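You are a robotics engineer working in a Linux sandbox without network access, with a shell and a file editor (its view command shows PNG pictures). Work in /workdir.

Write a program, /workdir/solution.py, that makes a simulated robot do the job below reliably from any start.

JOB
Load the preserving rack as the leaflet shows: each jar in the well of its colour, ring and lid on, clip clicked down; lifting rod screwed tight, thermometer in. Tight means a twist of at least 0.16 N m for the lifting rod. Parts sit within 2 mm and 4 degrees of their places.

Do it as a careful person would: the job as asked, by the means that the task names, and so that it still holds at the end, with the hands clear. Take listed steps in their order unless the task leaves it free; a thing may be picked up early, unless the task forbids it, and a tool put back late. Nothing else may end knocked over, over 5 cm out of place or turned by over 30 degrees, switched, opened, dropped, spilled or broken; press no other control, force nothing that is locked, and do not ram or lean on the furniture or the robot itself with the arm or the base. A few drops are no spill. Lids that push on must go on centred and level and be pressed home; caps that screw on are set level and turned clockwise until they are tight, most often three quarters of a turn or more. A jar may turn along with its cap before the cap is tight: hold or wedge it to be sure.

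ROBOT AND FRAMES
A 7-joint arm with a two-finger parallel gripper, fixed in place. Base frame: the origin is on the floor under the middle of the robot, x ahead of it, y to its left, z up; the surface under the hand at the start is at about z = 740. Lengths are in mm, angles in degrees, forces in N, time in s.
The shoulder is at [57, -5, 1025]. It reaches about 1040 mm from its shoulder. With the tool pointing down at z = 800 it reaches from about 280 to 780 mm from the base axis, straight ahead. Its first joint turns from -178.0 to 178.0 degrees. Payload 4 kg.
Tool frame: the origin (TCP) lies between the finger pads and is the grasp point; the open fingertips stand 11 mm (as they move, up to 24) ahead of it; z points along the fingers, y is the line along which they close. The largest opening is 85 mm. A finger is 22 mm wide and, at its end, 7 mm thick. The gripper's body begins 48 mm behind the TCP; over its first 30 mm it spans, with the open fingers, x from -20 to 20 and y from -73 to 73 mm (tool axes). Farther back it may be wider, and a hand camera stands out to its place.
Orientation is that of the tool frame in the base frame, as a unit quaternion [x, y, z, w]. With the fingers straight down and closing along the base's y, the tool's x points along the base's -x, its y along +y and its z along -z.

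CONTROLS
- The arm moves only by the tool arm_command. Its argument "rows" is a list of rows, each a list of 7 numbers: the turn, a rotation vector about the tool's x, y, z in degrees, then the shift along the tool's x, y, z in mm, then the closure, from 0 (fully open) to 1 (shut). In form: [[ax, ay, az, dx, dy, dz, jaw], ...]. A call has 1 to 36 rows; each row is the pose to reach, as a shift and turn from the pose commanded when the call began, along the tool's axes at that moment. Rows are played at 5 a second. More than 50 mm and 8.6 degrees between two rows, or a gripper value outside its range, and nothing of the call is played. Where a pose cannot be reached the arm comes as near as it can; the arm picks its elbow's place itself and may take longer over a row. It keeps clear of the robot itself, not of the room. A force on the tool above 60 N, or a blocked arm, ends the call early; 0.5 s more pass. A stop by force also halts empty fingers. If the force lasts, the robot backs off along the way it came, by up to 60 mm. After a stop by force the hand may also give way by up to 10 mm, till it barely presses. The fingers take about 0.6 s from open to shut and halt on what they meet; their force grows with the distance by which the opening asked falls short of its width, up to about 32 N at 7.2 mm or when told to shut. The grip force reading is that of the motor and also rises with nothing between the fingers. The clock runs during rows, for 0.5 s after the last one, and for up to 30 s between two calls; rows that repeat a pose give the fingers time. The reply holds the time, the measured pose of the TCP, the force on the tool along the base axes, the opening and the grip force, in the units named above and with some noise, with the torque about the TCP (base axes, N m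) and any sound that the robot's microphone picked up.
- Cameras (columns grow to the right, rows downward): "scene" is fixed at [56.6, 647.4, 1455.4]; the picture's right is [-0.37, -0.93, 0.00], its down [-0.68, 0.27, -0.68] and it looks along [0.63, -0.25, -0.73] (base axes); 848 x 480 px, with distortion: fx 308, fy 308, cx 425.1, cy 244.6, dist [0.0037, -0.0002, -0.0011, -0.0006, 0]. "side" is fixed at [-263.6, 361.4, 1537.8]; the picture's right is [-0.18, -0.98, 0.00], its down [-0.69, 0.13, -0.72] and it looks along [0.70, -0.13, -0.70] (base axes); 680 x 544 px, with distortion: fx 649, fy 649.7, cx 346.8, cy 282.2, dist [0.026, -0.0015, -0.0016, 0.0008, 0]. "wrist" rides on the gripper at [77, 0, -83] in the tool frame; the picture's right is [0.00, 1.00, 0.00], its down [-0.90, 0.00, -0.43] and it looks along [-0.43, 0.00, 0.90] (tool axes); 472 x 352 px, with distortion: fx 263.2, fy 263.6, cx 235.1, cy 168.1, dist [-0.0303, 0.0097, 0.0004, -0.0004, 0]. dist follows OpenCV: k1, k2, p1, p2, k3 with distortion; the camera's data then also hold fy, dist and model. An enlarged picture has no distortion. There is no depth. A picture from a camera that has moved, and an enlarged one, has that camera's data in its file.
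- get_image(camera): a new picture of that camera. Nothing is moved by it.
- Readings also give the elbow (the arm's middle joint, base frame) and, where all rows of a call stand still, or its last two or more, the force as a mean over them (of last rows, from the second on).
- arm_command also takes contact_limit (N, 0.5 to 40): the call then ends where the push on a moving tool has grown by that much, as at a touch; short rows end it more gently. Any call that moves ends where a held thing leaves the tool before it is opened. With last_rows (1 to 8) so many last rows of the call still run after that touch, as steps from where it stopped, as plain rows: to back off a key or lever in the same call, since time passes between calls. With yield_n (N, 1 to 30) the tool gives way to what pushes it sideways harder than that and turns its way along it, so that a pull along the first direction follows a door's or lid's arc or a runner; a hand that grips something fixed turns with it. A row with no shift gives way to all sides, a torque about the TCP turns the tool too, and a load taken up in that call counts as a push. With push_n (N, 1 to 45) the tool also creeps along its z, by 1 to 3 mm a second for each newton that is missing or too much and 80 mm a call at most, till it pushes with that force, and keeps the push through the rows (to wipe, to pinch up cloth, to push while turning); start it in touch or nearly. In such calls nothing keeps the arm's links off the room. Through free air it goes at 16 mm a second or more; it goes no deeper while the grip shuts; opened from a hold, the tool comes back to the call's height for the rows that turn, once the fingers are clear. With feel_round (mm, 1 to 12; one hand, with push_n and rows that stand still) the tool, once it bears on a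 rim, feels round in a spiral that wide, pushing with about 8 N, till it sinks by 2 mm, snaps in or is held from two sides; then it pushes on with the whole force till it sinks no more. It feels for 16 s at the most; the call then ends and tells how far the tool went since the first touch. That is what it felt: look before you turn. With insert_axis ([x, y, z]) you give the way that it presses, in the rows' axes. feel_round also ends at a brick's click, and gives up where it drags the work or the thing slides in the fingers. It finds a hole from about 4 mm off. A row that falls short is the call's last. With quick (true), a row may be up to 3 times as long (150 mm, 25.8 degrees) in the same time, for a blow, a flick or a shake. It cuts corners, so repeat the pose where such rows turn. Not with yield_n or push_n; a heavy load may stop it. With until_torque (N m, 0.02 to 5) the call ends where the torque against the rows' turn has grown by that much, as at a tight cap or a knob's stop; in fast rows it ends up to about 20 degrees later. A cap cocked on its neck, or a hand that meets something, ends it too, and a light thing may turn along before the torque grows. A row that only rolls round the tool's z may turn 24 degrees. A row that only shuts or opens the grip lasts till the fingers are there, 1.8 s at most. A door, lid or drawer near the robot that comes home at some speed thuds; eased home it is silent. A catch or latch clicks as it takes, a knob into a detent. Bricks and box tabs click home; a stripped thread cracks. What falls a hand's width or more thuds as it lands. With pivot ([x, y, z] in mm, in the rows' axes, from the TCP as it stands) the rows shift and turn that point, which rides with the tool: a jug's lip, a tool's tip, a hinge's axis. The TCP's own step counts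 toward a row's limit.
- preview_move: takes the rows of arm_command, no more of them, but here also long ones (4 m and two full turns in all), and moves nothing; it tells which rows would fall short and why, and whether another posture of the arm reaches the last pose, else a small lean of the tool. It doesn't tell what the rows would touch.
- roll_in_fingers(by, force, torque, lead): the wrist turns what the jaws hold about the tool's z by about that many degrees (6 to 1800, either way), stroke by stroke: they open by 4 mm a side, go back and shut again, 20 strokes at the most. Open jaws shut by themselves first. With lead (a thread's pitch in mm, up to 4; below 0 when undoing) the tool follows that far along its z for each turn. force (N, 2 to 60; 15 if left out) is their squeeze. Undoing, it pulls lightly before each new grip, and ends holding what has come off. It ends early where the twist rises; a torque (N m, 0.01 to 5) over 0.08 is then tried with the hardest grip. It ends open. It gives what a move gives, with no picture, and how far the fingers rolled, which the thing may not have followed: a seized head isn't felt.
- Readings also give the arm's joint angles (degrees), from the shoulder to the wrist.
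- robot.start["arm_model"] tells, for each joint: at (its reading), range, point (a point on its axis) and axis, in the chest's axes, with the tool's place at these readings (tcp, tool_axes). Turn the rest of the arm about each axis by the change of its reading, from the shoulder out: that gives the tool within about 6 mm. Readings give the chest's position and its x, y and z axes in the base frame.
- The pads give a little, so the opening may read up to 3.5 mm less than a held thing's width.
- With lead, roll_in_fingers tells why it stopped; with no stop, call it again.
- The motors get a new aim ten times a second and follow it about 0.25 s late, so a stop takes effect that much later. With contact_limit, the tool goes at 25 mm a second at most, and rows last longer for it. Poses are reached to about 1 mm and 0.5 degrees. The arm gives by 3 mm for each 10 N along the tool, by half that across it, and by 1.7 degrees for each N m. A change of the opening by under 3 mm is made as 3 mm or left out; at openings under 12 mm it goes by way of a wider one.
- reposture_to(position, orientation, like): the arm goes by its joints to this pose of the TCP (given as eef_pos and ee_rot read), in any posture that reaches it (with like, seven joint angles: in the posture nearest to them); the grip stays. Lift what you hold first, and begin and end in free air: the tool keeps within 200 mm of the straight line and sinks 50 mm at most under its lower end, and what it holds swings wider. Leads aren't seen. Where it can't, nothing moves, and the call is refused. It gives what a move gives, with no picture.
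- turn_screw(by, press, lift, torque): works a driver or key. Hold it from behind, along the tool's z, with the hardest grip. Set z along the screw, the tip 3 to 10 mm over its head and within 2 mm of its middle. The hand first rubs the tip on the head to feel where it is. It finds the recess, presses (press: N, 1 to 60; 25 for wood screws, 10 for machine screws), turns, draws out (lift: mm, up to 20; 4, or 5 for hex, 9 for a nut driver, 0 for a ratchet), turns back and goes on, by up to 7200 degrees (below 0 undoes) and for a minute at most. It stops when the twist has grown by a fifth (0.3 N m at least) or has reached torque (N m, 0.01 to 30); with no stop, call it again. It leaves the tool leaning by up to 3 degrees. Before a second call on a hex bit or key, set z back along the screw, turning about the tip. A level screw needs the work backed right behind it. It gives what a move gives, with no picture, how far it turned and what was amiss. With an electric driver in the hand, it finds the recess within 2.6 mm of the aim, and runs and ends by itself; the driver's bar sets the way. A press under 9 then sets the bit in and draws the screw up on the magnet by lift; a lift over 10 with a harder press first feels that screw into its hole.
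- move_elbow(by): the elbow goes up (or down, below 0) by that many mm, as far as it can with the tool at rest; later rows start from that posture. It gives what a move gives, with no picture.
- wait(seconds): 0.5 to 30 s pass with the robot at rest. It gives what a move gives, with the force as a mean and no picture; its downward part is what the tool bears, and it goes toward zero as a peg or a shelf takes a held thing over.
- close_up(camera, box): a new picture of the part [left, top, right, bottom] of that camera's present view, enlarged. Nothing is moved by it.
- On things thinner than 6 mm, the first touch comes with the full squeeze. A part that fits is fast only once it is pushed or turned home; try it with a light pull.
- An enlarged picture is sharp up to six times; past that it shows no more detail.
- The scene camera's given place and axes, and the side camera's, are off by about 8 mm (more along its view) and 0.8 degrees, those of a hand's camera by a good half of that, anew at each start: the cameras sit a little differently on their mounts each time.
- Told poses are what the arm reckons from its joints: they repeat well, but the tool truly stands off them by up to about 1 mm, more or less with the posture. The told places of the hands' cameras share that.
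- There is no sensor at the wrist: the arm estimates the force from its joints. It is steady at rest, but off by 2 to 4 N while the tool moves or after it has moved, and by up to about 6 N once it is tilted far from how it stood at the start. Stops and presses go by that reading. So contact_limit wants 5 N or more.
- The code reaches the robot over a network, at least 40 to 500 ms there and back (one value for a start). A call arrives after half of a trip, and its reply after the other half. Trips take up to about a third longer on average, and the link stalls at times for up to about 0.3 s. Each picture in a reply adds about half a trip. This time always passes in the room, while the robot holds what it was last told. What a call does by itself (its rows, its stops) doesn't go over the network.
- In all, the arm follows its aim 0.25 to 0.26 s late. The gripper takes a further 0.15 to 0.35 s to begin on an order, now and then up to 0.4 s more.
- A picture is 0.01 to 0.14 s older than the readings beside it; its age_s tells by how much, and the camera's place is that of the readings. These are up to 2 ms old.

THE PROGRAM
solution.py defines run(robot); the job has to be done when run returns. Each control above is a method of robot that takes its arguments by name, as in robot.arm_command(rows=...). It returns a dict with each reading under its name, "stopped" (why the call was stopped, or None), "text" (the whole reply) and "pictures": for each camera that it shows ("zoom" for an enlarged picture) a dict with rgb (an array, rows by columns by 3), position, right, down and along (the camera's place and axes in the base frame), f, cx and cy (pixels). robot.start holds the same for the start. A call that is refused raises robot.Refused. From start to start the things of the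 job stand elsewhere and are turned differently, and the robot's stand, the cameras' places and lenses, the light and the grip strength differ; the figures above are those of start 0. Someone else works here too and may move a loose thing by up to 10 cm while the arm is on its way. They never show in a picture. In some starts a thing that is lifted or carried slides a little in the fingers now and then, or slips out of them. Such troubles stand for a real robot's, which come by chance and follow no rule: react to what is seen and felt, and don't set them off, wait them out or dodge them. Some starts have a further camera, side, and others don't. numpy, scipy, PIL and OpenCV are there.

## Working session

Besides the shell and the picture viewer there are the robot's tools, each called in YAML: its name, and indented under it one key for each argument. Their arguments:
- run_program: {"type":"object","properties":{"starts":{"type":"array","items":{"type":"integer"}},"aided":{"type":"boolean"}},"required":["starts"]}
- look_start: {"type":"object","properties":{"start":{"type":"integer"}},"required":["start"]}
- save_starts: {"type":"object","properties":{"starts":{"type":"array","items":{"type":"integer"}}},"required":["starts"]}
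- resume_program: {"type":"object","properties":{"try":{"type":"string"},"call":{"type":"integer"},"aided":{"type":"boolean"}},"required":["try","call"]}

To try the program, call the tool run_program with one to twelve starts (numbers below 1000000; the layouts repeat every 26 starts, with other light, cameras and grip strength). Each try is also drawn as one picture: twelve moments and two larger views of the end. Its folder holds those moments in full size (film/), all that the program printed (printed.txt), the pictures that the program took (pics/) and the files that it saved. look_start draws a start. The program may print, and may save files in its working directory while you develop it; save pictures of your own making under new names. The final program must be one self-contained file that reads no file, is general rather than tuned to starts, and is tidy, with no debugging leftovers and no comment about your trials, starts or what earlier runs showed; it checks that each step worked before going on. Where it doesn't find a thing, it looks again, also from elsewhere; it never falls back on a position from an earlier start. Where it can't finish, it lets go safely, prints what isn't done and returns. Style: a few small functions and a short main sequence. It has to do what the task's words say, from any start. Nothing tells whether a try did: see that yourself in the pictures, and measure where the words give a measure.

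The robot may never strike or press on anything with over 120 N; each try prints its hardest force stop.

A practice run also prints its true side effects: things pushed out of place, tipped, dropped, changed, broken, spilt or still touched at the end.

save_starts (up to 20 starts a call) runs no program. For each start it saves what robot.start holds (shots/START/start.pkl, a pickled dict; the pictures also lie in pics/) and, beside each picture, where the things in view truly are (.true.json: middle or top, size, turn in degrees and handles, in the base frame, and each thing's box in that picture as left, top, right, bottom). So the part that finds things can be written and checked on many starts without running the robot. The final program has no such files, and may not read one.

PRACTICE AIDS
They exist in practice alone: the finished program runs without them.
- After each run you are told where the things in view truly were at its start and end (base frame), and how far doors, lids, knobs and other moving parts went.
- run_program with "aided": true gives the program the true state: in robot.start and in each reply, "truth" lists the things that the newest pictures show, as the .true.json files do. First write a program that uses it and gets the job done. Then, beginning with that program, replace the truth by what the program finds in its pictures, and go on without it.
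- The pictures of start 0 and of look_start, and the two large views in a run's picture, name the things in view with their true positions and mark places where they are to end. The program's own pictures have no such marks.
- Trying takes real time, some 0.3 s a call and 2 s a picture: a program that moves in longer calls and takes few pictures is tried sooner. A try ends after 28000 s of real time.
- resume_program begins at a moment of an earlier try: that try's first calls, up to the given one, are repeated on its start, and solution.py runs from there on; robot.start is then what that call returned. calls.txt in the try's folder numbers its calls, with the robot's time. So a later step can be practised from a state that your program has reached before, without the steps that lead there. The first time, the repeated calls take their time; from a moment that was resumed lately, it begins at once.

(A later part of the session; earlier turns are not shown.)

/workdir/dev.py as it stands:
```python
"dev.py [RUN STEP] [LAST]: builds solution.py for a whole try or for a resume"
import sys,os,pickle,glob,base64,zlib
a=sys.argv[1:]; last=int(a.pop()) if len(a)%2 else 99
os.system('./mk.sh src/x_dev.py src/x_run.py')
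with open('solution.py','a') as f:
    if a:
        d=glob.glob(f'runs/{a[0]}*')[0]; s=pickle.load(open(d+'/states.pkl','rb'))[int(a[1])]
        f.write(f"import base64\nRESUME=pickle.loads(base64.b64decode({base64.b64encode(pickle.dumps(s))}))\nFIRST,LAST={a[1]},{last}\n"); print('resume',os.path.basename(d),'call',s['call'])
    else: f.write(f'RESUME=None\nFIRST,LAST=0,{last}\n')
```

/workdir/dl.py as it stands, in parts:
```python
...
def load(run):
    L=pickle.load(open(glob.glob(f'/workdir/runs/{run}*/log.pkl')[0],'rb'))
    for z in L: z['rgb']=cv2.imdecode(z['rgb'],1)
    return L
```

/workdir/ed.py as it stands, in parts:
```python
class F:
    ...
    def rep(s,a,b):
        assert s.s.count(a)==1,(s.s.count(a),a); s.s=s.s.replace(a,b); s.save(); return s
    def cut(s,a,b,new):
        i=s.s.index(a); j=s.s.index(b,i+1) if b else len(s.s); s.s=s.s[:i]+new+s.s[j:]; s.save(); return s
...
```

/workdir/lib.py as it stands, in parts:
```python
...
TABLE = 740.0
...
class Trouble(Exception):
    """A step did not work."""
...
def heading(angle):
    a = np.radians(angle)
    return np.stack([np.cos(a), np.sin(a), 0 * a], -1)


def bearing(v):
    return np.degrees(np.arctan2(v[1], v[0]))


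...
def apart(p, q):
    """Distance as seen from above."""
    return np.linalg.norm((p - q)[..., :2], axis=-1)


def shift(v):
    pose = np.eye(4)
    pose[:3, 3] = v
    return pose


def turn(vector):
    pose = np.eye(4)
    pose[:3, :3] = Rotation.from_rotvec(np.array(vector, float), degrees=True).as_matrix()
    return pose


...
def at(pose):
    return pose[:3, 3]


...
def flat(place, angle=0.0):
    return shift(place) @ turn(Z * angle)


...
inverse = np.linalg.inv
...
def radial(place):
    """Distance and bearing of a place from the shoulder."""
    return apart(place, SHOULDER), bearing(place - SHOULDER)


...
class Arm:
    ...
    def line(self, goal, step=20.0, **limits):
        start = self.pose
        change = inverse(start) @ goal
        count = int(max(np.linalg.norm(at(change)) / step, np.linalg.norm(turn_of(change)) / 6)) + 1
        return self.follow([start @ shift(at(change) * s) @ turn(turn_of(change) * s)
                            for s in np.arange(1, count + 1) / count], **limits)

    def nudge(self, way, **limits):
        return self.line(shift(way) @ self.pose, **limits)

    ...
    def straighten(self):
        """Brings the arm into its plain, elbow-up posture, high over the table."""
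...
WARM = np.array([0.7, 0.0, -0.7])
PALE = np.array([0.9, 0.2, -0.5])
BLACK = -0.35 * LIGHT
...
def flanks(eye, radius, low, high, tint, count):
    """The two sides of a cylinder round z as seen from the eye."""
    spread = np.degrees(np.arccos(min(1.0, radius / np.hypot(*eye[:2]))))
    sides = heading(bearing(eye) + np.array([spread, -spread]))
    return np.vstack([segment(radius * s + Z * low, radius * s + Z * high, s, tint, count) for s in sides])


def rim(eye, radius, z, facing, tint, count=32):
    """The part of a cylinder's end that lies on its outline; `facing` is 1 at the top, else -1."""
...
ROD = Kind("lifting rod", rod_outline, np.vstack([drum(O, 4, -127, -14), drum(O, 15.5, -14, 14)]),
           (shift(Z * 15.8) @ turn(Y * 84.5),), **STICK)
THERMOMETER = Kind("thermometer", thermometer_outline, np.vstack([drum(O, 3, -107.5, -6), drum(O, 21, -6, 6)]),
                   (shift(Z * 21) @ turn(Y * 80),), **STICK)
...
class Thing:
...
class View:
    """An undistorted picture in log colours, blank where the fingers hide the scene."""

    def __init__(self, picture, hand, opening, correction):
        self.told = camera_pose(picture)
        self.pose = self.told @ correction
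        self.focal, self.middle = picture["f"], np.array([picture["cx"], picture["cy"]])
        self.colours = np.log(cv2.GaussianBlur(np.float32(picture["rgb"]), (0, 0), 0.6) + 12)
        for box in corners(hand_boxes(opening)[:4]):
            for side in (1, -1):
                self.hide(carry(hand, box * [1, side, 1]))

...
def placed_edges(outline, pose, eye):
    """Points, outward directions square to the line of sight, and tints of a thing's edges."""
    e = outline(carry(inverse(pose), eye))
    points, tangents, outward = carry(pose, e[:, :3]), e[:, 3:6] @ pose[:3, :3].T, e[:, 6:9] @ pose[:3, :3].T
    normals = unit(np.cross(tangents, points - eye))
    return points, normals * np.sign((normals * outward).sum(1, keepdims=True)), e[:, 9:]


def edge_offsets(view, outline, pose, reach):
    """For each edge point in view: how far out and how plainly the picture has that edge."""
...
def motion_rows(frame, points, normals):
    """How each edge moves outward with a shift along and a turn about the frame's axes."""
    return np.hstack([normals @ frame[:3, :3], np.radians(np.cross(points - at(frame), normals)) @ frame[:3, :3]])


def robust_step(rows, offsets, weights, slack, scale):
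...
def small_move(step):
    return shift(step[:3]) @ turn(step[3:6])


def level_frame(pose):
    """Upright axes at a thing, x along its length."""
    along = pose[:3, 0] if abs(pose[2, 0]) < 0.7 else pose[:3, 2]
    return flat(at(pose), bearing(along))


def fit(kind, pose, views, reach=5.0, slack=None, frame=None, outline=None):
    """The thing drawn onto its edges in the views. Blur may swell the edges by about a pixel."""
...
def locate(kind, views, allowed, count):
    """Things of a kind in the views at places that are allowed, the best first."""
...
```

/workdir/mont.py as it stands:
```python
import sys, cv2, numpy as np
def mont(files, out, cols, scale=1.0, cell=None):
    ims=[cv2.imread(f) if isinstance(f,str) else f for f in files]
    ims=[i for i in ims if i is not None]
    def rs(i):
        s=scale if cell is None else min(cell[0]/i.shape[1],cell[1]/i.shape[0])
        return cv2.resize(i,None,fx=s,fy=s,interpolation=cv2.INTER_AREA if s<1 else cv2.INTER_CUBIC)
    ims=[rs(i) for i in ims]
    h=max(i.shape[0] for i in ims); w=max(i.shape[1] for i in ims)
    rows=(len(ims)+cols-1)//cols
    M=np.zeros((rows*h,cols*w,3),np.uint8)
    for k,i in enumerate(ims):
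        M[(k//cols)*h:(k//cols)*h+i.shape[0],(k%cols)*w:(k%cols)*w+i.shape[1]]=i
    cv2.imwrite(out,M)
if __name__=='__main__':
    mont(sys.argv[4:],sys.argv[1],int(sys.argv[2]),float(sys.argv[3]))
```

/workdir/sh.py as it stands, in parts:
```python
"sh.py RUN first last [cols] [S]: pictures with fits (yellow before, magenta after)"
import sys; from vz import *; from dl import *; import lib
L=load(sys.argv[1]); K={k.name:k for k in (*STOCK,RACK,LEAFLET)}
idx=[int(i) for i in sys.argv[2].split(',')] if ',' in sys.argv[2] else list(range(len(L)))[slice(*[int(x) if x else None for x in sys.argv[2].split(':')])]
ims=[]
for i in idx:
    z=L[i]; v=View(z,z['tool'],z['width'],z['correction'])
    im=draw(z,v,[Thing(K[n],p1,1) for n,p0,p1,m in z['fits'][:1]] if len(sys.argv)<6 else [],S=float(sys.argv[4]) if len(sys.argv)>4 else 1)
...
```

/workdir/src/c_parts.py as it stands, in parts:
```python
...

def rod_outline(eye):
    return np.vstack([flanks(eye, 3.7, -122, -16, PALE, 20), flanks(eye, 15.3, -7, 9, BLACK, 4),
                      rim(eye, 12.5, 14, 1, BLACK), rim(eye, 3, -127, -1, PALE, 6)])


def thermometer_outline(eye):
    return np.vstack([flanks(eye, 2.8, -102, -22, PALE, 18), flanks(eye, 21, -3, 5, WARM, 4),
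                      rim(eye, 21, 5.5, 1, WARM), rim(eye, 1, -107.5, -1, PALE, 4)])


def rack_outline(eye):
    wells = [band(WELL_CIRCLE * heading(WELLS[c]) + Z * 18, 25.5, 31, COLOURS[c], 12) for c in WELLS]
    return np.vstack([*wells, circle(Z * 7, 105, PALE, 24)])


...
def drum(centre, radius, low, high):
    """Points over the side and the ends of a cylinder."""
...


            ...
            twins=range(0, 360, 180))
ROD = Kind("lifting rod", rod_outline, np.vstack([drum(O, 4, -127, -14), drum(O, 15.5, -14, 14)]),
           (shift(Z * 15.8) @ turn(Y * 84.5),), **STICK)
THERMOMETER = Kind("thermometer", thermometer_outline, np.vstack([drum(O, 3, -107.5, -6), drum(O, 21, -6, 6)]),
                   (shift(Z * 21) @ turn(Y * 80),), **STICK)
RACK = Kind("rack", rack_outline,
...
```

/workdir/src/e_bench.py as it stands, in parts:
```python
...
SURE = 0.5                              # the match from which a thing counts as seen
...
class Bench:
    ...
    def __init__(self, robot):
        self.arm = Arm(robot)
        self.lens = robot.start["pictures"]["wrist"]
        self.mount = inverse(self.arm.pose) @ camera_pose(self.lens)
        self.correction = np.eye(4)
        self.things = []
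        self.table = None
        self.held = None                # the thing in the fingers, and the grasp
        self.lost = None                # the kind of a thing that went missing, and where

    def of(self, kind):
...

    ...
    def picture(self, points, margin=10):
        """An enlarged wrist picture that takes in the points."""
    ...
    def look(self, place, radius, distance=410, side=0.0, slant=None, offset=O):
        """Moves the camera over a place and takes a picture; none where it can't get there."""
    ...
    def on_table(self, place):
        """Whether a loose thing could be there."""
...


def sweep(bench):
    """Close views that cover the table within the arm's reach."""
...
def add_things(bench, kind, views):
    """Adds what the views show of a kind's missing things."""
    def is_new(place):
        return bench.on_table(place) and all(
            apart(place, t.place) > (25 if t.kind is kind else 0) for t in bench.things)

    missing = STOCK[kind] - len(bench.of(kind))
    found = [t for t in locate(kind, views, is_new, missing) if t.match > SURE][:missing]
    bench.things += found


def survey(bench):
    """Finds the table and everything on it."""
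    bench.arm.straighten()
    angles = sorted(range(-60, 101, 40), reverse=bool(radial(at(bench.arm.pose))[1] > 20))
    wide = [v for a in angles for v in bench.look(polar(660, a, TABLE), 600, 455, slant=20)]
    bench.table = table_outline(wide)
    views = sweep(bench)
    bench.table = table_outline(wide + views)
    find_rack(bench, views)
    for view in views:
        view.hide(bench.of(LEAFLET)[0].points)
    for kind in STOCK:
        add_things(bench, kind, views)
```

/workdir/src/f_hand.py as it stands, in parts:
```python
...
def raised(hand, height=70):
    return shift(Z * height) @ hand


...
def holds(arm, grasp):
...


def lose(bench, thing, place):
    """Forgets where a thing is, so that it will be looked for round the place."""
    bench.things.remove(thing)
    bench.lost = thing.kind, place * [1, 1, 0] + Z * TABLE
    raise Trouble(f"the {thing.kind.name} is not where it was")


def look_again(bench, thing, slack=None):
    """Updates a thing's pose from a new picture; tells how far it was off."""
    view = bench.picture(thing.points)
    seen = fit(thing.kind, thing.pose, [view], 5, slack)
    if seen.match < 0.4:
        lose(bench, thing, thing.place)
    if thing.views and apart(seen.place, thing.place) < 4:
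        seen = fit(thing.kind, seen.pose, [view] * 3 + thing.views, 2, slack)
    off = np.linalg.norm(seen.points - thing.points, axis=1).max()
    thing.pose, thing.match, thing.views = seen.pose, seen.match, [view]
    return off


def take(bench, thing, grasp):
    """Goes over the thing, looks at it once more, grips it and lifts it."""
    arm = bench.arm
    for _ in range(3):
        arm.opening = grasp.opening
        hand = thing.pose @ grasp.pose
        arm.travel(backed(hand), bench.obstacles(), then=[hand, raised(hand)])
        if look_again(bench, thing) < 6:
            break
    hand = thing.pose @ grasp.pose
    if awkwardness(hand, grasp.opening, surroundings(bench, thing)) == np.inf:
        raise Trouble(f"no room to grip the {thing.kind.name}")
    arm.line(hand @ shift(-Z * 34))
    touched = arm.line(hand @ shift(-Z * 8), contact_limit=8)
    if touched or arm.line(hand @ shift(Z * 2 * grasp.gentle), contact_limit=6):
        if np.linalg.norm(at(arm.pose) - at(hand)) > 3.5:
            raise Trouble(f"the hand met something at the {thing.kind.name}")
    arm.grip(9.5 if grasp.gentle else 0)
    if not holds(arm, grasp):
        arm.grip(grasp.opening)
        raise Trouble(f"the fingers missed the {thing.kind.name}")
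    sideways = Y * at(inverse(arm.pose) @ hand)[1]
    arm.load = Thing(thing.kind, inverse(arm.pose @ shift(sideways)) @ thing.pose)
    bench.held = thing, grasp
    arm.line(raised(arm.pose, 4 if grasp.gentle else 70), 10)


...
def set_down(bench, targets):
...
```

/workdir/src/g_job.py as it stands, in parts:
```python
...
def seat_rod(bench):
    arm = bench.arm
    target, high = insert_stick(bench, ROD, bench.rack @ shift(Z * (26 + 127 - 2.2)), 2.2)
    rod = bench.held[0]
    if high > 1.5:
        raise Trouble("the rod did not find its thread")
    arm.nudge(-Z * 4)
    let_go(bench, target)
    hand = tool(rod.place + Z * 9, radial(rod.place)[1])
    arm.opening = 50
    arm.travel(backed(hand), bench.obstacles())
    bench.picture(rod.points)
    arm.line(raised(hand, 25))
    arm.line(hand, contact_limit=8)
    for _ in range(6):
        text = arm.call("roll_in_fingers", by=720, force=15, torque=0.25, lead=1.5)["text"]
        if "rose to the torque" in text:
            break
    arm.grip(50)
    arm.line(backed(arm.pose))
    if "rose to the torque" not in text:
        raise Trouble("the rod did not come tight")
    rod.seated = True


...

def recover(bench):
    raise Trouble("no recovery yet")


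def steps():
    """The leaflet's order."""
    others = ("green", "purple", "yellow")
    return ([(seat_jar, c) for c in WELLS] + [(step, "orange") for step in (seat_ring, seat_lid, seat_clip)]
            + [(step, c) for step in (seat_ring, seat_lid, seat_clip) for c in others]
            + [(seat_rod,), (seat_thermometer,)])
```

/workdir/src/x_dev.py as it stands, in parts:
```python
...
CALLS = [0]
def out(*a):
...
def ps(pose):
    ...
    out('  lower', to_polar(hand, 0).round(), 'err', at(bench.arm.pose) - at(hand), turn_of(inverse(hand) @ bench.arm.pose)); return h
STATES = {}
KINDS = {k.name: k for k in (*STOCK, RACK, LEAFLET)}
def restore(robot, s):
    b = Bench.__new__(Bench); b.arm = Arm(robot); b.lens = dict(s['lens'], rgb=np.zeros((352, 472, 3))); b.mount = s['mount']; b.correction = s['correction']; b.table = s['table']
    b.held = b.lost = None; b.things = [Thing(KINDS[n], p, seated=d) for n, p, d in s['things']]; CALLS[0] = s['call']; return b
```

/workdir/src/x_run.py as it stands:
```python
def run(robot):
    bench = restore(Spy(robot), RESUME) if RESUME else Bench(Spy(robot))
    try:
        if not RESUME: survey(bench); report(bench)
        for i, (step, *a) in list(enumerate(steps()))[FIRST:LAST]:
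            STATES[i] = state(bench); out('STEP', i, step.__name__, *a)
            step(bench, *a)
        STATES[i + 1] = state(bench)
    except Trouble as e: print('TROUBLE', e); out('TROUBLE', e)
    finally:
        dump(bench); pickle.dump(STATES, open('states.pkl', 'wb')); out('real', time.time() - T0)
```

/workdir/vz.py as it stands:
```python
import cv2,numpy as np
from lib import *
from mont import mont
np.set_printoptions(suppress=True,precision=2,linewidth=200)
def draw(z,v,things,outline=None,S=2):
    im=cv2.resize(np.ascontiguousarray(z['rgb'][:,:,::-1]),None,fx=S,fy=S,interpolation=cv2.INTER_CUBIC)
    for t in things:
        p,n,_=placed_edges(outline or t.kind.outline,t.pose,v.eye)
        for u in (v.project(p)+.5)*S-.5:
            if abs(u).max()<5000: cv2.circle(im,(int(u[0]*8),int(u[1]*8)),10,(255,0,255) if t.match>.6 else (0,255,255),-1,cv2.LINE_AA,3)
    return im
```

```bash
cd /workdir; cat runs/022*/log.txt | cut -c1-180 | grep -v width
```

```text
[249] STEP 7 seat_ring green
[249] take ring polar [547.  57. 779.  -0.  -0.  76.] open 19 cost 0.0 t 59
[252]   look_again #0 ring m 0.95 d [ 0.7 -0.6  0. ] [0. 0. 1.] [331.5 486.1 755. ] yaw -46.1 tilt 0.0 TRUE [335.0, 482.0, 756.0] yaw 44.0 tilt 0 z [755.0, 757.0]
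[261] take ring polar [521.  62. 772.   0.   0. -19.] open 19 cost 0.0 t 70
[264]   look_again #1 ring m 0.80 d [-0.  -1.4  0. ] [0.  0.  1.3] [330.5 488.  755. ] yaw -135.8 tilt 0.0 TRUE [326.0, 484.0, 756.0] yaw -46.0 tilt 0 z [755.0, 757.0]
[272]   regauge #2 ring m 0.65 d [ 0.2  0.  -0.6] [0.  2.  0.1] [437.7 126.2 849.4] yaw -44.2 tilt 1.9 TRUE [441.0, 122.0, 849.0] yaw 45.0 tilt 2 z [847.0, 851.0]
[278]   look_again #3 ring m 1.00 d [-0.2  0.2  1.3] [-0.5 -1.2  0. ] [438.7 126.5 805.4] yaw -44.2 tilt 1.1 TRUE [442.0, 122.0, 804.0] yaw 46.0 tilt 0 z [803.0, 805.0]
[278] STEP 8 seat_ring purple
[278] take ring polar [621.  47. 779.  -0.  -0.  87.] open 19 cost 0.0 t 83
[281]   look_again #4 ring m 0.99 d [ 0.6 -1.1  0. ] [ 0.   0.  -0.1] [459.4 478.1 755. ] yaw -46.1 tilt 0.0 TRUE [462.0, 474.0, 756.0] yaw 44.0 tilt 0 z [755.0, 757.0]
[290] take ring polar [585.  51. 772.   0.   0.  -7.] open 19 cost 0.0 t 93
[293]   look_again #5 ring m 0.98 d [ 1.2  1.1 -0. ] [0.  0.  0.8] [459.6 477.7 755. ] yaw -135.2 tilt 0.0 TRUE [455.0, 473.0, 756.0] yaw -45.0 tilt 0 z [755.0, 757.0]
[301]   regauge #6 ring m 0.75 d [-0.  -0.2 -0.8] [ 0.   0.9 -0.4] [370.8 192.4 848.9] yaw 136.4 tilt 0.5 TRUE [366.0, 195.0, 849.0] yaw -134.0 tilt 0 z [847.0, 850.0]
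[307]   look_again #7 ring m 0.94 d [ 0.2 -0.   2. ] [ 0.2 -0.9 -0.4] [370.6 191.1 805.6] yaw 135.6 tilt 0.9 TRUE [366.0, 194.0, 804.0] yaw -134.0 tilt 0 z [803.0, 805.0]
[307] STEP 9 seat_ring yellow
[307] take ring polar [632.  55. 779.  -0.  -0.  79.] open 19 cost 0.0 t 105
[310]   look_again #8 ring m 0.91 d [ 0.7 -0.4  0. ] [ 0.   0.  -0.2] [393.2 546.4 755. ] yaw -46.0 tilt 0.0 TRUE [396.0, 542.0, 756.0] yaw 44.0 tilt 0 z [755.0, 757.0]
[319] take ring polar [603.  60. 772.   0.   0. -15.] open 19 cost 0.0 t 115
[322]   look_again #9 ring m 0.98 d [-0.2  0.4  0. ] [0. 0. 1.] [393.5 547.  755. ] yaw -134.8 tilt 0.0 TRUE [389.0, 543.0, 756.0] yaw -45.0 tilt 0 z [755.0, 757.0]
[330]   regauge #10 ring m 0.75 d [-0.2 -0.3 -1.1] [ 0.1  0.3 -0.7] [436.7 260.1 848.9] yaw 136.6 tilt 0.1 TRUE [432.0, 263.0, 849.0] yaw -134.0 tilt 0 z [847.0, 850.0]
[336]   look_again #11 ring m 1.00 d [0.7 0.2 1.1] [-1.1 -1.1 -0.7] [436.3 259.5 805.7] yaw 135.5 tilt 1.2 TRUE [432.0, 262.0, 804.0] yaw -135.0 tilt 0 z [803.0, 805.0]
[336] STEP 10 seat_lid green
[336] take lid polar [571.  -8. 763.   0.   0.  -7.] open 70 cost 0.0 t 127
[339]   look_again #12 lid m 0.83 d [-0.2 -0.4  0. ] [0. 0. 0.] [625.7 -79.3 740. ] yaw 0.0 tilt 0.0 TRUE [625.0, -80.0, 746.0] yaw -125.0 tilt 0 z [740.0, 752.0]
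[347]   regauge #13 lid m 0.80 d [-0.2 -0.5  0.7] [ 0.1 -0.4 -0. ] [438.2 126.2 849.5] yaw 15.9 tilt 0.6 TRUE [438.0, 126.0, 856.0] yaw -109.0 tilt 0 z [850.0, 862.0]
[350]    arm_ [439.7, 125.1, 829.0] F [2.8, -1.0, 2.1] w 53.6 stopped in row 1: TOUCH  
[350]   lower [399.  18. 829.  -0.  -0. -18.] err [ 0.6 -0.3 -0.2] [ 0.1  0.  -0. ]
[355]   look_again #14 lid m 0.82 d [-0.1 -0.4 -0.1] [-0.4 -0.3 -0. ] [439.5 125.4 804.9] yaw 15.9 tilt 0.5 TRUE [439.0, 125.0, 811.0] yaw -109.0 tilt 0 z [805.0, 817.0]
[355] STEP 11 seat_lid purple
[355] take lid polar [616.  21. 763.   0.   0. -21.] open 70 cost 0.0 t 143
[358]   look_again #15 lid m 0.91 d [-0.1 -0.6  0. ] [0. 0. 0.] [633.1 223.8 740. ] yaw 0.0 tilt 0.0 TRUE [632.0, 224.0, 746.0] yaw 147.0 tilt 0 z [740.0, 752.0]
[366]   regauge #16 lid m 0.76 d [-1.3 -0.5  0.4] [-0.  -0.6  0. ] [368.7 192.8 849.7] yaw 0.8 tilt 1.0 TRUE [369.0, 192.0, 857.0] yaw 148.0 tilt 1 z [850.0, 863.0]
[369]    arm_ [372.5, 191.0, 828.4] F [2.3, -0.6, 1.8] w 54.0 stopped in row 1: TOUCH  
[369]   lower [366.  32. 829.  -0.  -1. -30.] err [ 0.7 -0.1 -0.3] [0.1 0.  0.1]
[374]   look_again #17 lid m 0.86 d [0.8 0.3 0.3] [ 0.6 -0.4  0. ] [372.  192.  805.3] yaw 0.9 tilt 0.7 TRUE [371.0, 191.0, 811.0] yaw 148.0 tilt 0 z [805.0, 817.0]
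[374] STEP 12 seat_lid yellow
[374] take lid polar [679.   2. 763.   0.   0. -47.] open 70 cost 0.0 t 161
[377]   look_again #18 lid m 0.84 d [-0.3 -0.   0. ] [0. 0. 0.] [738.   27.6 740. ] yaw 0.0 tilt 0.0 TRUE [738.0, 27.0, 746.0] yaw 137.0 tilt 0 z [740.0, 752.0]
[385]   regauge #19 lid m 0.73 d [ 0.6 -0.5  0.5] [ 0.1  0.3 -0. ] [436.3 257.7 847.6] yaw 31.1 tilt 0.4 TRUE [436.0, 257.0, 854.0] yaw 168.0 tilt 0 z [848.0, 860.0]
[388]    arm_ [436.6, 258.5, 829.1] F [1.4, 0.2, -0.2] w 54.0 stopped in row 1: TOUCH  
[388]   lower [457.  35. 829.   0.   0. -49.] err [ 0.4 -0.3  0.1] [ 0.1 -0.1  0.2]
[393]   look_again #20 lid m 0.77 d [0.  0.9 0.3] [ 0.6 -0.6  0. ] [436.7 259.7 805.3] yaw 30.9 tilt 0.8 TRUE [436.0, 259.0, 811.0] yaw 168.0 tilt 0 z [805.0, 817.0]
[393] STEP 13 seat_clip green
[393] take clip polar [478.   8. 763.  39.  11. 106.] open 76 cost 0.3 t 182
[396]   look_again #21 clip m 0.95 d [-0.4 -1.8  0. ] [-0.   0.   0.2] [531.2  72.8 748. ] yaw 24.2 tilt 90.0 TRUE [530.0, 73.0, 748.0] yaw 24.0 tilt 90 z [740.0, 756.0]
[404]   regauge #22 clip m 0.47 d [ 0.6 -0.2 -0.6] [ 0.1 -0.7 -0.1] [643.7 240.9 804. ] yaw 22.3 tilt 1.2 TRUE [644.0, 240.0, 805.0] yaw 23.0 tilt 1 z [785.0, 824.0]
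[407]    arm_ [637.4, 252.3, 764.8] F [2.2, 0.5, 1.5] w 61.2 stopped in row 1: TOUCH  
[407]   lower [630.  24. 766. -50.   1.  89.] err [ 0.1 -0.7 -1. ] [-0.2 -0.4 -0.3]
[409] take clip polar [630.  22. 794.  -0.  -0.   0.] open 32 cost 0.0 t 193
[412]   look_again #23 clip m 0.96 d [ 1.5 -0.   0. ] [0.  0.  0.6] [644.2 239.7 759. ] yaw 23.0 tilt 0.0 TRUE [643.0, 239.0, 759.0] yaw 23.0 tilt 0 z [740.0, 778.0]
[420]   regauge #24 clip m 0.43 d [-0.7 -0.3 -0.6] [ 0.2  1.9 -0.4] [438.7 126.3 865. ] yaw 46.1 tilt 2.0 TRUE [438.0, 125.0, 864.0] yaw 46.0 tilt 0 z [845.0, 884.0]
[423]    arm_ [439.7, 126.1, 845.6] F [1.6, -0.2, 1.0] w 16.0 stopped in row 2: TOUCH  
[423]   lower [400.  18. 845.  -0.   0.  27.] err [ 0.4 -0.2  1. ] [ 0.1 -0.   0. ]
[426]    arm_ [439.9, 126.4, 844.3] F [-1.5, -1.3, 20.2] w 16.0  heard: snap 
[430] STEP 14 seat_clip purple
[430] take clip polar [539.   4. 763.  18. -41.  23.] open 76 cost 0.0 t 211
[433]   look_again #26 clip m 0.92 d [ 1.6 -1.6 -0. ] [-0.   0.  -0.1] [604.2  34.6 748. ] yaw -63.6 tilt 90.0 TRUE [603.0, 36.0, 748.0] yaw -63.0 tilt 90 z [740.0, 756.0]
[441]   regauge #27 clip m 0.52 d [ 0.2  0.  -0.6] [0.  0.7 0. ] [639.  -25.3 804.5] yaw 177.9 tilt 0.9 TRUE [638.0, -24.0, 804.0] yaw 178.0 tilt 0 z [785.0, 824.0]
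[444]    arm_ [639.1, -38.6, 766.5] F [2.4, -0.6, 1.1] w 61.2 stopped in row 1: TOUCH  
[444]   lower [580.  -4. 766.  46.   1. -89.] err [0.2 0.1 0.4] [-0.1 -0.1 -0.4]
[446] take clip polar [580.  -2. 794.   0.   0.  -0.] open 32 cost 0.0 t 222
[449]   look_again #28 clip m 0.98 d [-0.3 -2.  -0. ] [0.  0.  0.2] [640.  -22.4 759. ] yaw 177.8 tilt 0.0 TRUE [639.0, -23.0, 759.0] yaw 178.0 tilt 0 z [740.0, 778.0]
[457]   regauge #29 clip m 0.60 d [ 0.1 -0.2 -0.2] [ 0.1  0.9 -0.2] [371.1 193.1 864.8] yaw -134.0 tilt 0.9 TRUE [370.0, 192.0, 865.0] yaw -134.0 tilt 0 z [845.0, 884.0]
[460]    arm_ [370.2, 190.2, 846.7] F [1.5, -0.6, 0.9] w 16.0 stopped in row 2: TOUCH  
[460]   lower [364.  32. 845.  -0.   1.  14.] err [ 0.  -0.7  1.4] [0.  0.1 0. ]
[463]    arm_ [371.0, 191.1, 845.3] F [-0.7, -3.2, 22.0] w 16.0  heard: snap 
[467] STEP 15 seat_clip yellow
[467] take clip polar [675. -13. 763.  -7. -44. -10.] open 76 cost 0.0 t 240
[470]   look_again #31 clip m 0.95 d [ 1.4 -0.3  0. ] [ 0.  -0.  -0.2] [ 725.4 -150.7  748. ] yaw -112.3 tilt 90.0 
[478]   regauge #32 clip m 0.33 d [ 0.1 -0.4  2.8] [ 0.  -0.4  0. ] [641.1 -22.5 802.3] yaw 177.7 tilt 0.5 
[481]    arm_ [638.9, -39.1, 766.7] F [2.1, -0.8, 0.9] w 61.2 stopped in row 1: TOUCH  
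[481]   lower [580.  -4. 767.  45.   1. -88.] err [ 0.  -0.3  0.2] [ 0.  -0.2 -0.2]
[483] take clip polar [580.  -2. 794.  -0.  -0.   0.] open 32 cost 0.0 t 252
[486]   look_again #33 clip m 0.98 d [-0.4 -1.1  0. ] [0.  0.  0.3] [640.  -23.6 759. ] yaw 177.9 tilt 0.0 
[494]   regauge #34 clip m 0.23 d [ 3.5  0.2 -5.9] [0.  3.9 0.4] [441.3 263.6 870.3] yaw -134.9 tilt 3.6 
[497]    arm_ [437.6, 259.5, 847.0] F [2.3, -0.3, 1.3] w 16.0 stopped in row 2: TOUCH  
[497]   lower [458.  35. 846.   0.  -0.  11.] err [ 0.5 -0.   1. ] [ 0.3 -0.  -0.1]
[501]    arm_ [437.3, 259.7, 845.5] F [-0.1, -2.1, 23.7] w 16.0  heard: snap 
[505] STEP 16 seat_rod
[505] take lifting rod polar [644.  11. 772.  -0.  -0.   7.] open 20 cost 0.0 t 274
[508]   look_again #36 lifting rod m 0.93 d [ 0.2 -0.1 -0. ] [-0.  -1.1  0.2] [721.8 127.  756.4] yaw 17.8 tilt 83.0 
[516]   regauge #37 lifting rod m 0.56 d [ 0.2 -0.3  0.7] [ 0.  -0.8 -0.3] [652.3 123.3 800.8] yaw 101.7 tilt 85.2 
[519]    arm_ [654.7, 91.9, 769.7] F [2.1, -0.8, 1.1] w 8.0 stopped in row 1: TOUCH  
[519]   lower [601.   9. 771.   1. -15.  91.] err [ 0.6 -0.5 -1.1] [-0.2 -0.1 -0.2]
[521] take lifting rod polar [606.  13. 767. -45.   1. -91.] open 47 cost 0.0 t 285
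[524]   look_again #38 lifting rod m 0.96 d [1.5 6.7 0.6] [ 0.  -1.4  2.4] [646.  122.6 756.4] yaw 104.1 tilt 83.1 
[527]   look_again #39 lifting rod m 0.92 d [ 0.1 -0.   0.6] [ 0.  -0.1  0. ] [646.  122.7 757. ] yaw 104.1 tilt 83.0 
[527]   look_again #39 lifting rod m 0.93 d [ 0.5 -0.1  1.6] [-0.  -0.5 -0. ] [646.  123.3 758.6] yaw 104.1 tilt 82.5 
[535]   regauge #40 lifting rod m 0.30 d [3.9 0.5 1.9] [-0.9  2.4  0.8] [436.7 191.4 908.6] yaw 91.0 tilt 3.0 
[538]    arm_ [440.6, 180.1, 900.5] F [1.9, -2.5, -1.4] w 31.5 stopped in row 1: TOUCH  
[538]   lower [ 421.   26.  903.   39.   -7. -100.] err [ 0.9 -2.7 -2.6] [-0.3 -0.2 -0.2]
[547]    roll [437.2, 191.5, 898.9] F [1.2, -0.9, 0.7] w 47.7  fingers rolled: 720.0 | strokes: 5 [61.5, 31.8, 51.9, 105.2, -30.2, 57.8, -149.7]
[548]    roll [437.3, 191.7, 895.9] F [0.6, 0.9, 0.4] w 47.1  fingers rolled: 720.0 | strokes: 5 [61.0, 31.8, 51.4, 105.7, -30.5, 57.0, -149.4]
[549]    roll [437.2, 191.5, 892.8] F [1.1, 0.3, -0.9] w 47.1 the twist at the wrist rose to the torque asked for fingers rolled: 684.0 | strokes: 6 [53.1, 28.7, 38.6, 105.6, -23.1
[551] STEP 17 seat_thermometer
[551] take thermometer polar [876.  12. 773. -28. -36. -49.] open 18 cost 2.2 t 456
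[554]   look_again #42 thermometer m 0.68 d [-0.9 -0.9 -1.7] [ 0.   3.5 -0. ] [948.9 157.3 757.3] yaw -35.0 tilt 84.9 TRUE [907.0, 186.0, 752.0] yaw 54.0 tilt 80 z [721.0, 783.0]
[562]   regauge #43 thermometer m 0.00 d [-2.9  0.2  2.1] [-0.3  1.3  0.2] [610.7  62.  802.2] yaw -83.3 tilt 78.7 TRUE [605.0, 112.0, 796.0] yaw 2.0 tilt 75 z [755.0, 837.0]
[565]    arm_ [610.1, 100.0, 772.1] F [2.8, 1.7, 1.0] w 5.5 stopped in row 1: TOUCH  
[565]   lower [559.  10. 774. -45.  10. -92.] err [ 0.5 -0.3 -1.9] [ 0.3 -0.  -0.2]
[567] take thermometer polar [556.   6. 768.  45.   1.  91.] open 58 cost 0.0 t 465
[570]   look_again #44 thermometer m 0.70 d [-3.1 -4.2 -8.1] [ 0.   2.  -1.7] [607.8  65.  752.9] yaw -85.2 tilt 82.0 TRUE [603.0, 113.0, 752.0] yaw 3.0 tilt 80 z [718.0, 786.0]
[573]   look_again #45 thermometer m 0.88 d [-2.3  0.5 -7. ] [-0.   2.3  0.1] [608.1  67.4 745.9] yaw -85.2 tilt 84.3 TRUE [603.0, 113.0, 752.0] yaw 3.0 tilt 80 z [718.0, 786.0]
[573]   look_again #45 thermometer m 0.86 d [ 0.2 -0.1  0. ] [-0.   0.2 -0. ] [608.   67.2 745.9] yaw -85.2 tilt 84.5 
[576]   look_again #46 thermometer m 0.91 d [-1.4  0.1 -0.8] [-0.   0.2  0.2] [608.   68.6 745.1] yaw -84.9 tilt 84.7 TRUE [603.0, 113.0, 752.0] yaw 3.0 tilt 80 z [718.0, 786.0]
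[576]   look_again #46 thermometer m 0.86 d [ 0.1 -0.  -0.1] [-0.  -0.  -0.1] [608.   68.5 745. ] yaw -85.0 tilt 84.7 
[576] TROUBLE no room to grip the thermometer
[576] real 468.27627515792847
```

```bash
cd /workdir; python sh.py 022 36,37,38,39,40,41,42,43,44,46,34,32 4 0.8
```

```text
(no output)
```

View /workdir/tmp/m.png

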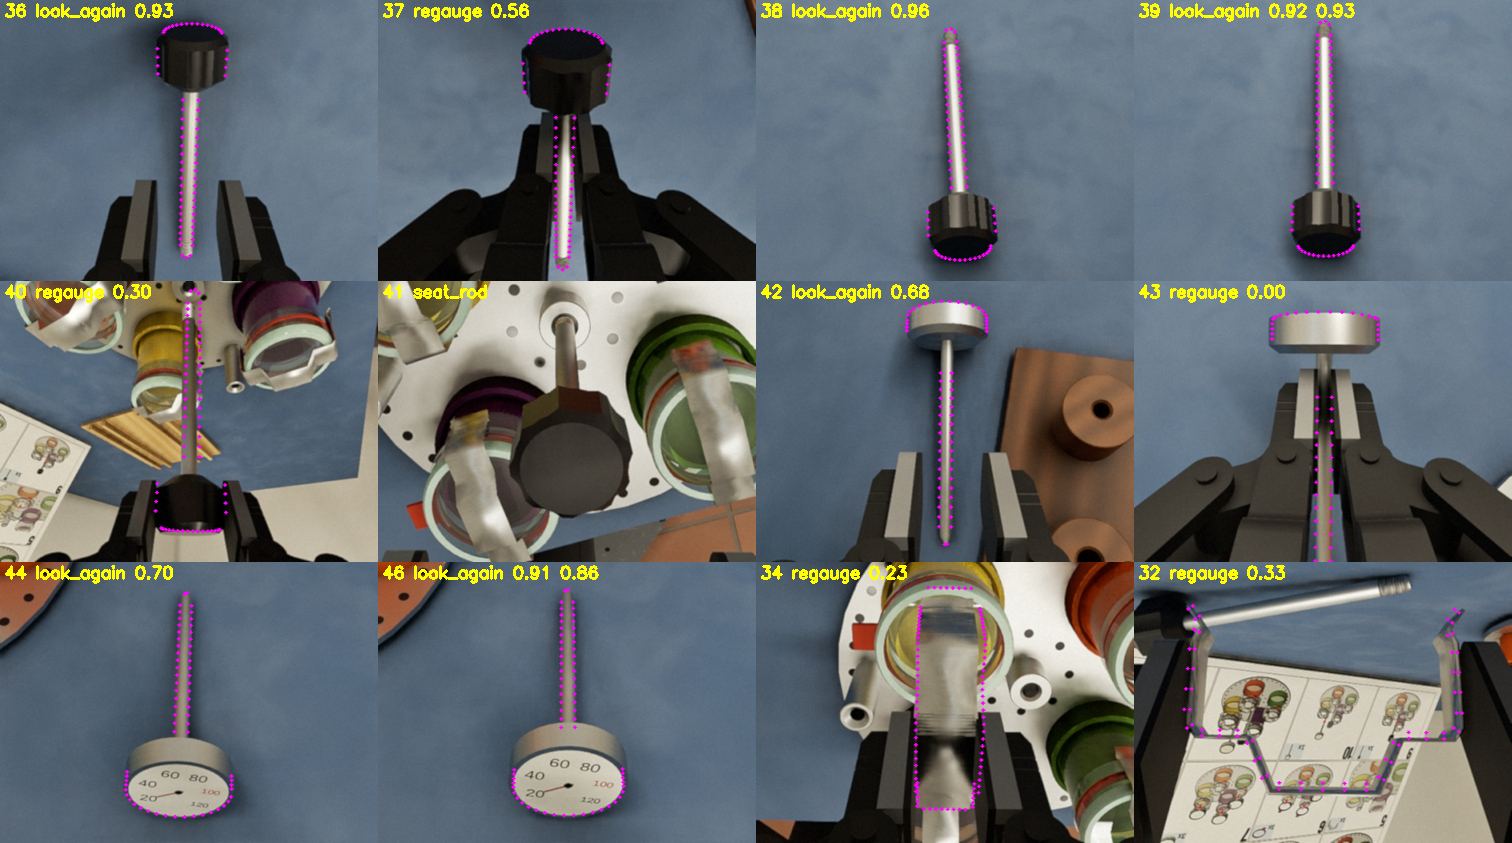

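```bash
cd /workdir; grep -h -A12 thermo shots/12/pics/000_side.true.json | tr -d ' \n' | cut -c1-400; echo; cat > t6.py <<'E'
from vz import *; from dl import *; import lib
L=load('022'); V=[View(z,z['tool'],z['width'],z['correction']) for z in L]
def dims(make,d0,poses,views,slack,reaches=(6,5,3,2,1.5,1.5,1,1)):
    d=np.array(d0,float); poses=list(poses); N=len(poses)
    for r in reaches:
        R=[];O_=[];W=[]
        for j,(v,pose) in enumerate(zip(views,poses)):
            p,n,o,w,*_=edge_offsets(v,lambda e:make(e,*d),pose,r); pa=placed_edges(lambda e:make(e,*d),pose,v.eye)[0]
            idx=[np.argmin(np.linalg.norm(pa-q,axis=1)) for q in p]; J=[]
            for k in range(len(d)):
                dd=d.copy(); dd[k]+=1e-4; pb=placed_edges(lambda e:make(e,*dd),pose,v.eye)[0]; J.append(((pb-pa)[idx]*n).sum(1)*1e4 if len(p) else [])
            M=np.zeros((len(p),6*N)); M[:,6*j:6*j+6]=motion_rows(level_frame(pose),p,n)
            R.append(np.c_[M,np.array(J).T.reshape(len(p),len(d))]); O_.append(o); W.append(w)
        R,O_,W=np.vstack(R),np.concatenate(O_),np.concatenate(W)
        s=robust_step(R,O_,W,np.r_[np.tile(slack,N),[3]*len(d)],r/3); d+=s[6*N:]
        poses=[level_frame(P)@small_move(s[6*j:6*j+6])@inverse(level_frame(P))@P for j,P in enumerate(poses)]
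    print(d,np.median(abs(R@s-O_)),np.median(W),[at(P) for P in poses]); return d,poses
def th(eye,rs,R,top,tip):
    return np.vstack([flanks(eye, rs, -98, -22, PALE, 18), flanks(eye, R, -3, 4, WARM, 6), rim(eye, R, top, 1, WARM), rim(eye,R,-top,-1,WARM), rim(eye, 1, -tip, -1, PALE, 6)])
P=[flat(np.array([948.,157.3,760.6]),-35.5)@turn(Y*80),flat(np.array([606.8,62,760.6]),-86)@turn(Y*80)]
d,P=dims(th,[2.6,20,5.5,105],[P[0],P[1],P[1]],[V[42],V[44],V[46]],[5,5,0,0,0,5])
ims=[draw(L[i],V[i],[Thing(THERMOMETER,p)],lambda e:th(e,*d))[:,270:670] for i,p in zip((42,44),P)]
def rod(eye,rs,R,r2,top,tip):
    return np.vstack([flanks(eye, rs, -118, -20, PALE, 20), flanks(eye, R, -7, 8, BLACK, 6), rim(eye, r2, top, 1, BLACK), rim(eye, 3, -tip, -1, PALE, 6)])
P=[L[i]['fits'][0][2] for i in (36,38,39)]; P=[flat(np.r_[at(p)[:2],755.8],bearing(p[:3,2]))@turn(Y*84.5) for p in P]
d,P=dims(rod,[3.7,15.3,12.5,14,127],P,[V[36],V[38],V[39]],[5,5,0,0,0,5])
ims+=[draw(L[i],V[i],[Thing(ROD,p)],lambda e:rod(e,*d))[:,270:670] for i,p in zip((36,38),P)]
mont(ims,'tmp/m.png',4,.94)
E
python t6.py
```

```text
{"time_s":0.0,"things":[{"name":"preservingrack","centre":[436.0,192.0,766.0],"size":[210.0,210.0,52.0],"yaw":46.0,"tilt":0,"foot_top_z":[740.0,792.0],"box":[310,268,435,348]},{"name":"greenbabyfoodjar","centre":[233.0,345.0,772.0],"size":[54.0,54.0,64.0],"yaw":-55.0,"tilt":0,"foot_top_z":[740.0,804.0],"box":[339,381,380,440]},{"name":"rubbersealingring","centre":[335.0,482.0,756.0],"size":[53.0,6

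[  2.75  19.19   6.48 107.71] 0.10697824202643111 1.0 [array([947.96, 157.31, 760.6 ]), array([608.  ,  62.62, 760.6 ]), array([608.12,  62.69, 760.6 ])]
[  3.74  15.49  12.57  12.95 125.1 ] 0.10270628572561347 1.0 [array([722.84, 127.34, 755.8 ]), array([645.69, 123.45, 755.8 ]), array([645.79, 123.35, 755.8 ])]
```

View /workdir/tmp/m.png

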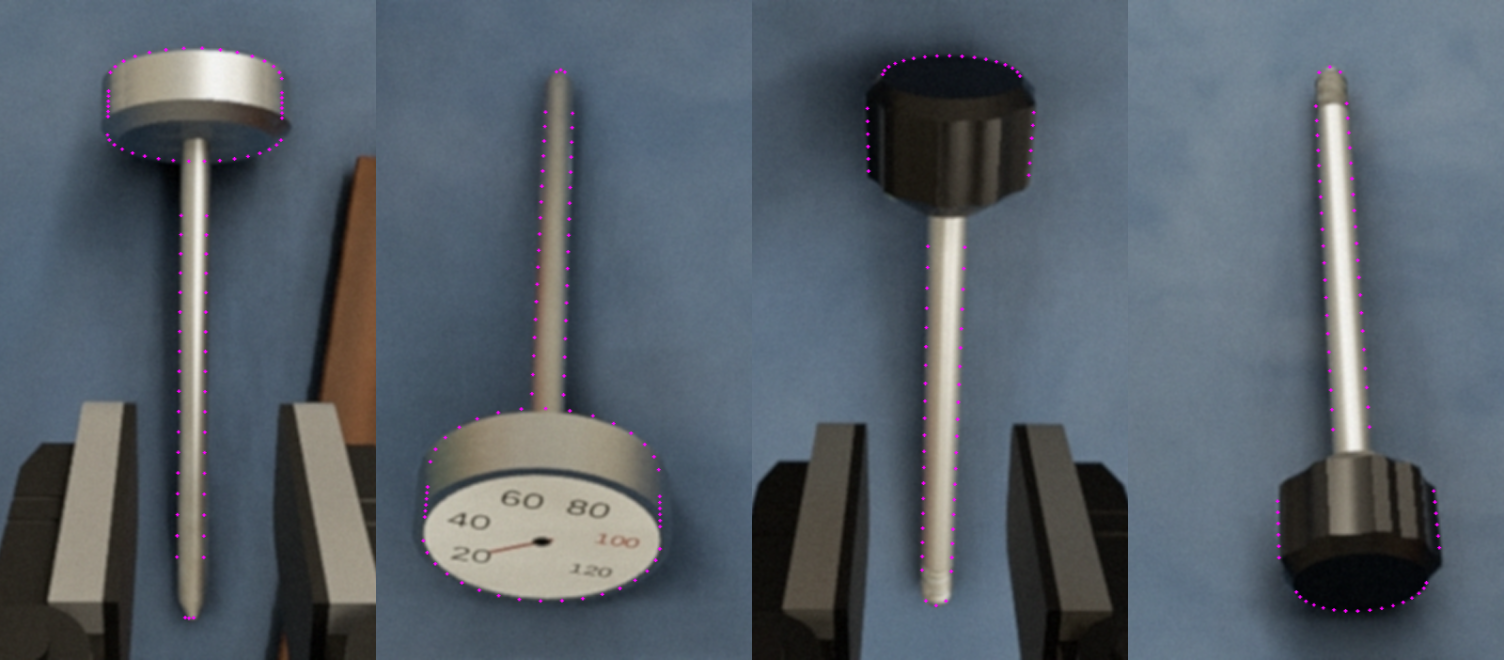

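```bash
cd /workdir; python - <<'E'
from ed import F
F('c_parts.py').cut("def rod_outline","def rack_outline",'''def rod_outline(eye):
    return np.vstack([flanks(eye, 3.7, -118, -18, PALE, 20), flanks(eye, 15.4, -7, 8, BLACK, 4),
                      rim(eye, 12.5, 13, 1, BLACK), rim(eye, 3, -125, -1, PALE, 8)])


def thermometer_outline(eye):
    return np.vstack([flanks(eye, 2.75, -98, -22, PALE, 18), flanks(eye, 19.3, -3, 4, WARM, 4),
                      rim(eye, 19.3, 6.5, 1, WARM), rim(eye, 1, -107.5, -1, PALE, 8)])


''').rep("drum(O, 4, -127, -14), drum(O, 15.5, -14, 14)","drum(O, 4, -125, -14), drum(O, 15.5, -14, 13)").rep("(shift(Z * 21) @ turn(Y * 80),)","(shift(Z * 20.6) @ turn(Y * 80),)")
F('f_hand.py').cut("def look_again","def take(",'''def look_again(bench, thing, slack=None):
    """Updates a thing's pose from a new picture; tells how far it was off."""
    view = bench.picture(thing.points)
    seen = fit(thing.kind, thing.pose, [view], 5, slack or np.multiply(thing.kind.slack, (1, 1, 0, 0, 0, 1)))
    if seen.match < 0.35:
        lose(bench, thing, thing.place)
    if thing.views and apart(seen.place, thing.place) < 5:
        seen = fit(thing.kind, seen.pose, [view] * 4 + thing.views, 2)
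    else:
        thing.views = []
    off = np.linalg.norm(seen.points - thing.points, axis=1).max()
    thing.pose = seen.pose
    return off


''').rep('''    bench.lost = thing.kind, place * [1, 1, 0] + Z * TABLE
    raise Trouble(f"the {thing.kind.name} is not where it was")''','''    bench.lost.append((thing.kind, place * [1, 1, 0] + Z * TABLE))''').rep('''        lose(bench, thing, thing.place)
''','''        lose(bench, thing, thing.place)
        raise Trouble(f"the {thing.kind.name} is not where it was")
''').rep('''    arm.line(raised(arm.pose, 4 if grasp.gentle else 70), 10)
''','''    if arm.line(raised(arm.pose, 4 if grasp.gentle else 70), 10):
        raise Trouble(f"the {thing.kind.name} did not come up")
''')
F('e_bench.py').rep("self.lost = None                # the kind of a thing that went missing, and where","self.lost = []                  # the kinds of things that went missing, and where").rep('''        return bench.on_table(place) and all(
            apart(place, t.place) > (25 if t.kind is kind else 0) for t in bench.things)
''','''        return (bench.on_table(place) and apart(place, at(bench.rack)) > 100
                and all(apart(place, t.place) > 25 for t in bench.of(kind)))
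''').rep('''    found = [t for t in locate(kind, views, is_new, missing) if t.match > SURE][:missing]
    bench.things += found
''','''    if missing:
        bench.things += [t for t in locate(kind, views, is_new, missing) if t.match > SURE][:missing]


def search(bench, kind, place):
    """Looks for a thing round the place where it went missing, then all over the table."""
    known, across = len(bench.things), heading(radial(place)[1] + 90)
    add_things(bench, kind, [v for s in (-80, 80) for v in bench.look(place, 170, offset=across * s)])
    if len(bench.things) == known:
        add_things(bench, kind, sweep(bench))
''').rep('''    bench.arm.straighten()
    angles''','''    bench.things = []
    bench.arm.straighten()
    angles''')
F('g_job.py').rep("(26 + 127 - 2.2)","(26 + 125 - 2.2)").cut("def recover","def steps",'''def empty_hand(bench):
    """Puts back what the hand holds, or notes where it lost it, and draws the hand up."""
    arm = bench.arm
    if bench.held and not holds(arm, bench.held[1]):
        lose(bench, bench.held[0], at(arm.pose))
        arm.load = bench.held = None
    arm.nudge(Z * np.clip(TABLE + 170 - arm.pose[2, 3], 0, 70), step=10)
    if bench.held:
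        set_down(bench, [bench.held[0].pose])


def recover(bench):
    empty_hand(bench)
    bench.arm.straighten()
    while bench.lost:
        search(bench, *bench.lost.pop())


def attempt(bench, step, *details):
    """Does a step, with new tries after any trouble; tells whether it got done."""
    for tries in range(6):
        try:
            if tries:
                recover(bench)
            step(bench, *details)
            return True
        except (Trouble, bench.arm.robot.Refused) as trouble:
            print(f"{step.__name__}: {trouble}")
    return False


''')
F('x_run.py').rep("b.held = b.lost = None;","b.held = None; b.lost = [];").rep("            step(bench, *a)\n","            if not attempt(bench, step, *a): raise Trouble('gave up')\n").rep("STATES = {}","""STATES = {}
import builtins
def print(*a): builtins.print(f'[{CALLS[0]}]', *a); out('!!', *a)
_add = add_things
def add_things(bench, kind, views):
    n = len(bench.things); _add(bench, kind, views)
    if len(STATES): out('  found', kind.name, [(ps(t.pose), round(t.match, 2)) for t in bench.things[n:]])""").rep("print('TROUBLE', e); out('TROUBLE', e)","print('TROUBLE', e)")
E
python dev.py 022 17 99
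```

```text
resume 022_start12 call 551Traceback (most recent call last):
  File "<stdin>", line 88, in <module>
  File "/workdir/ed.py", line 4, in rep
    assert s.s.count(a)==1,(s.s.count(a),a); s.s=s.s.replace(a,b); s.save(); return s
           ^^^^^^^^^^^^^^^
AssertionError: (0, 'b.held = b.lost = None;')
```

resume_program:
  try: "022_start12"
  call: 551
  aided: true

```text
start 12: the program ran to its end; ended at 1041 s after 33 calls; force stops 0; side effects: none; picture: runs/023_start12/film.png
truly, at the start (base frame, mm): preserving rack middle [436.0, 192.0, 766.0], turned 46.0 degrees; green baby food jar middle [233.0, 345.0, 772.0], turned -55.0 degrees; rubber sealing ring middle [335.0, 482.0, 756.0], turned 44.0 degrees; glass jar lid middle [557.0, -21.0, 746.0], turned -18.0 degrees; orange baby food jar middle [511.0, 360.0, 772.0], turned 97.0 degrees; rubber sealing ring middle [401.0, 414.0, 756.0], turned 44.0 degrees; glass jar lid middle [625.0, -80.0, 746.0], turned -125.0 degrees; yellow baby food jar middle [190.0, 493.0, 772.0], turned -152.0 degrees; rubber sealing ring middle [396.0, 542.0, 756.0], turned 44.0 degrees; glass jar lid middle [632.0, 224.0, 746.0], turned 147.0 degrees; purple baby food jar middle [598.0, 317.0, 772.0], turned 40.0 degrees; rubber sealing ring middle [463.0, 474.0, 756.0], turned 44.0 degrees; glass jar lid middle [738.0, 27.0, 746.0], turned 137.0 degrees; preserving thermometer middle [907.0, 186.0, 752.0], turned 54.0 degrees; spring clip middle [603.0, 36.0, 748.0], turned -63.0 degrees; spring clip middle [530.0, 73.0, 748.0], turned 24.0 degrees
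truly, at the end (base frame, mm): preserving rack middle [436.0, 192.0, 766.0], turned 46.0 degrees; green baby food jar middle [437.0, 126.0, 779.0], turned -115.0 degrees; rubber sealing ring middle [441.0, 122.0, 804.0], turned 46.0 degrees; glass jar lid middle [502.0, 192.0, 811.0], turned -17.0 degrees; orange baby food jar middle [502.0, 193.0, 779.0], turned 70.0 degrees; rubber sealing ring middle [506.0, 189.0, 804.0], turned 46.0 degrees; glass jar lid middle [437.0, 125.0, 811.0], turned -109.0 degrees; yellow baby food jar middle [435.0, 258.0, 779.0], turned 148.0 degrees; rubber sealing ring middle [430.0, 262.0, 804.0], turned -135.0 degrees; glass jar lid middle [369.0, 190.0, 811.0], turned 147.0 degrees; purple baby food jar middle [369.0, 190.0, 779.0], turned 42.0 degrees; rubber sealing ring middle [365.0, 193.0, 804.0], turned -134.0 degrees; glass jar lid middle [435.0, 258.0, 811.0], turned 168.0 degrees; preserving thermometer middle [372.0, 252.0, 803.0], turned 35.0 degrees; spring clip middle [369.0, 190.0, 810.0], turned -134.0 degrees; spring clip middle [437.0, 126.0, 810.0], turned 46.0 degrees
```

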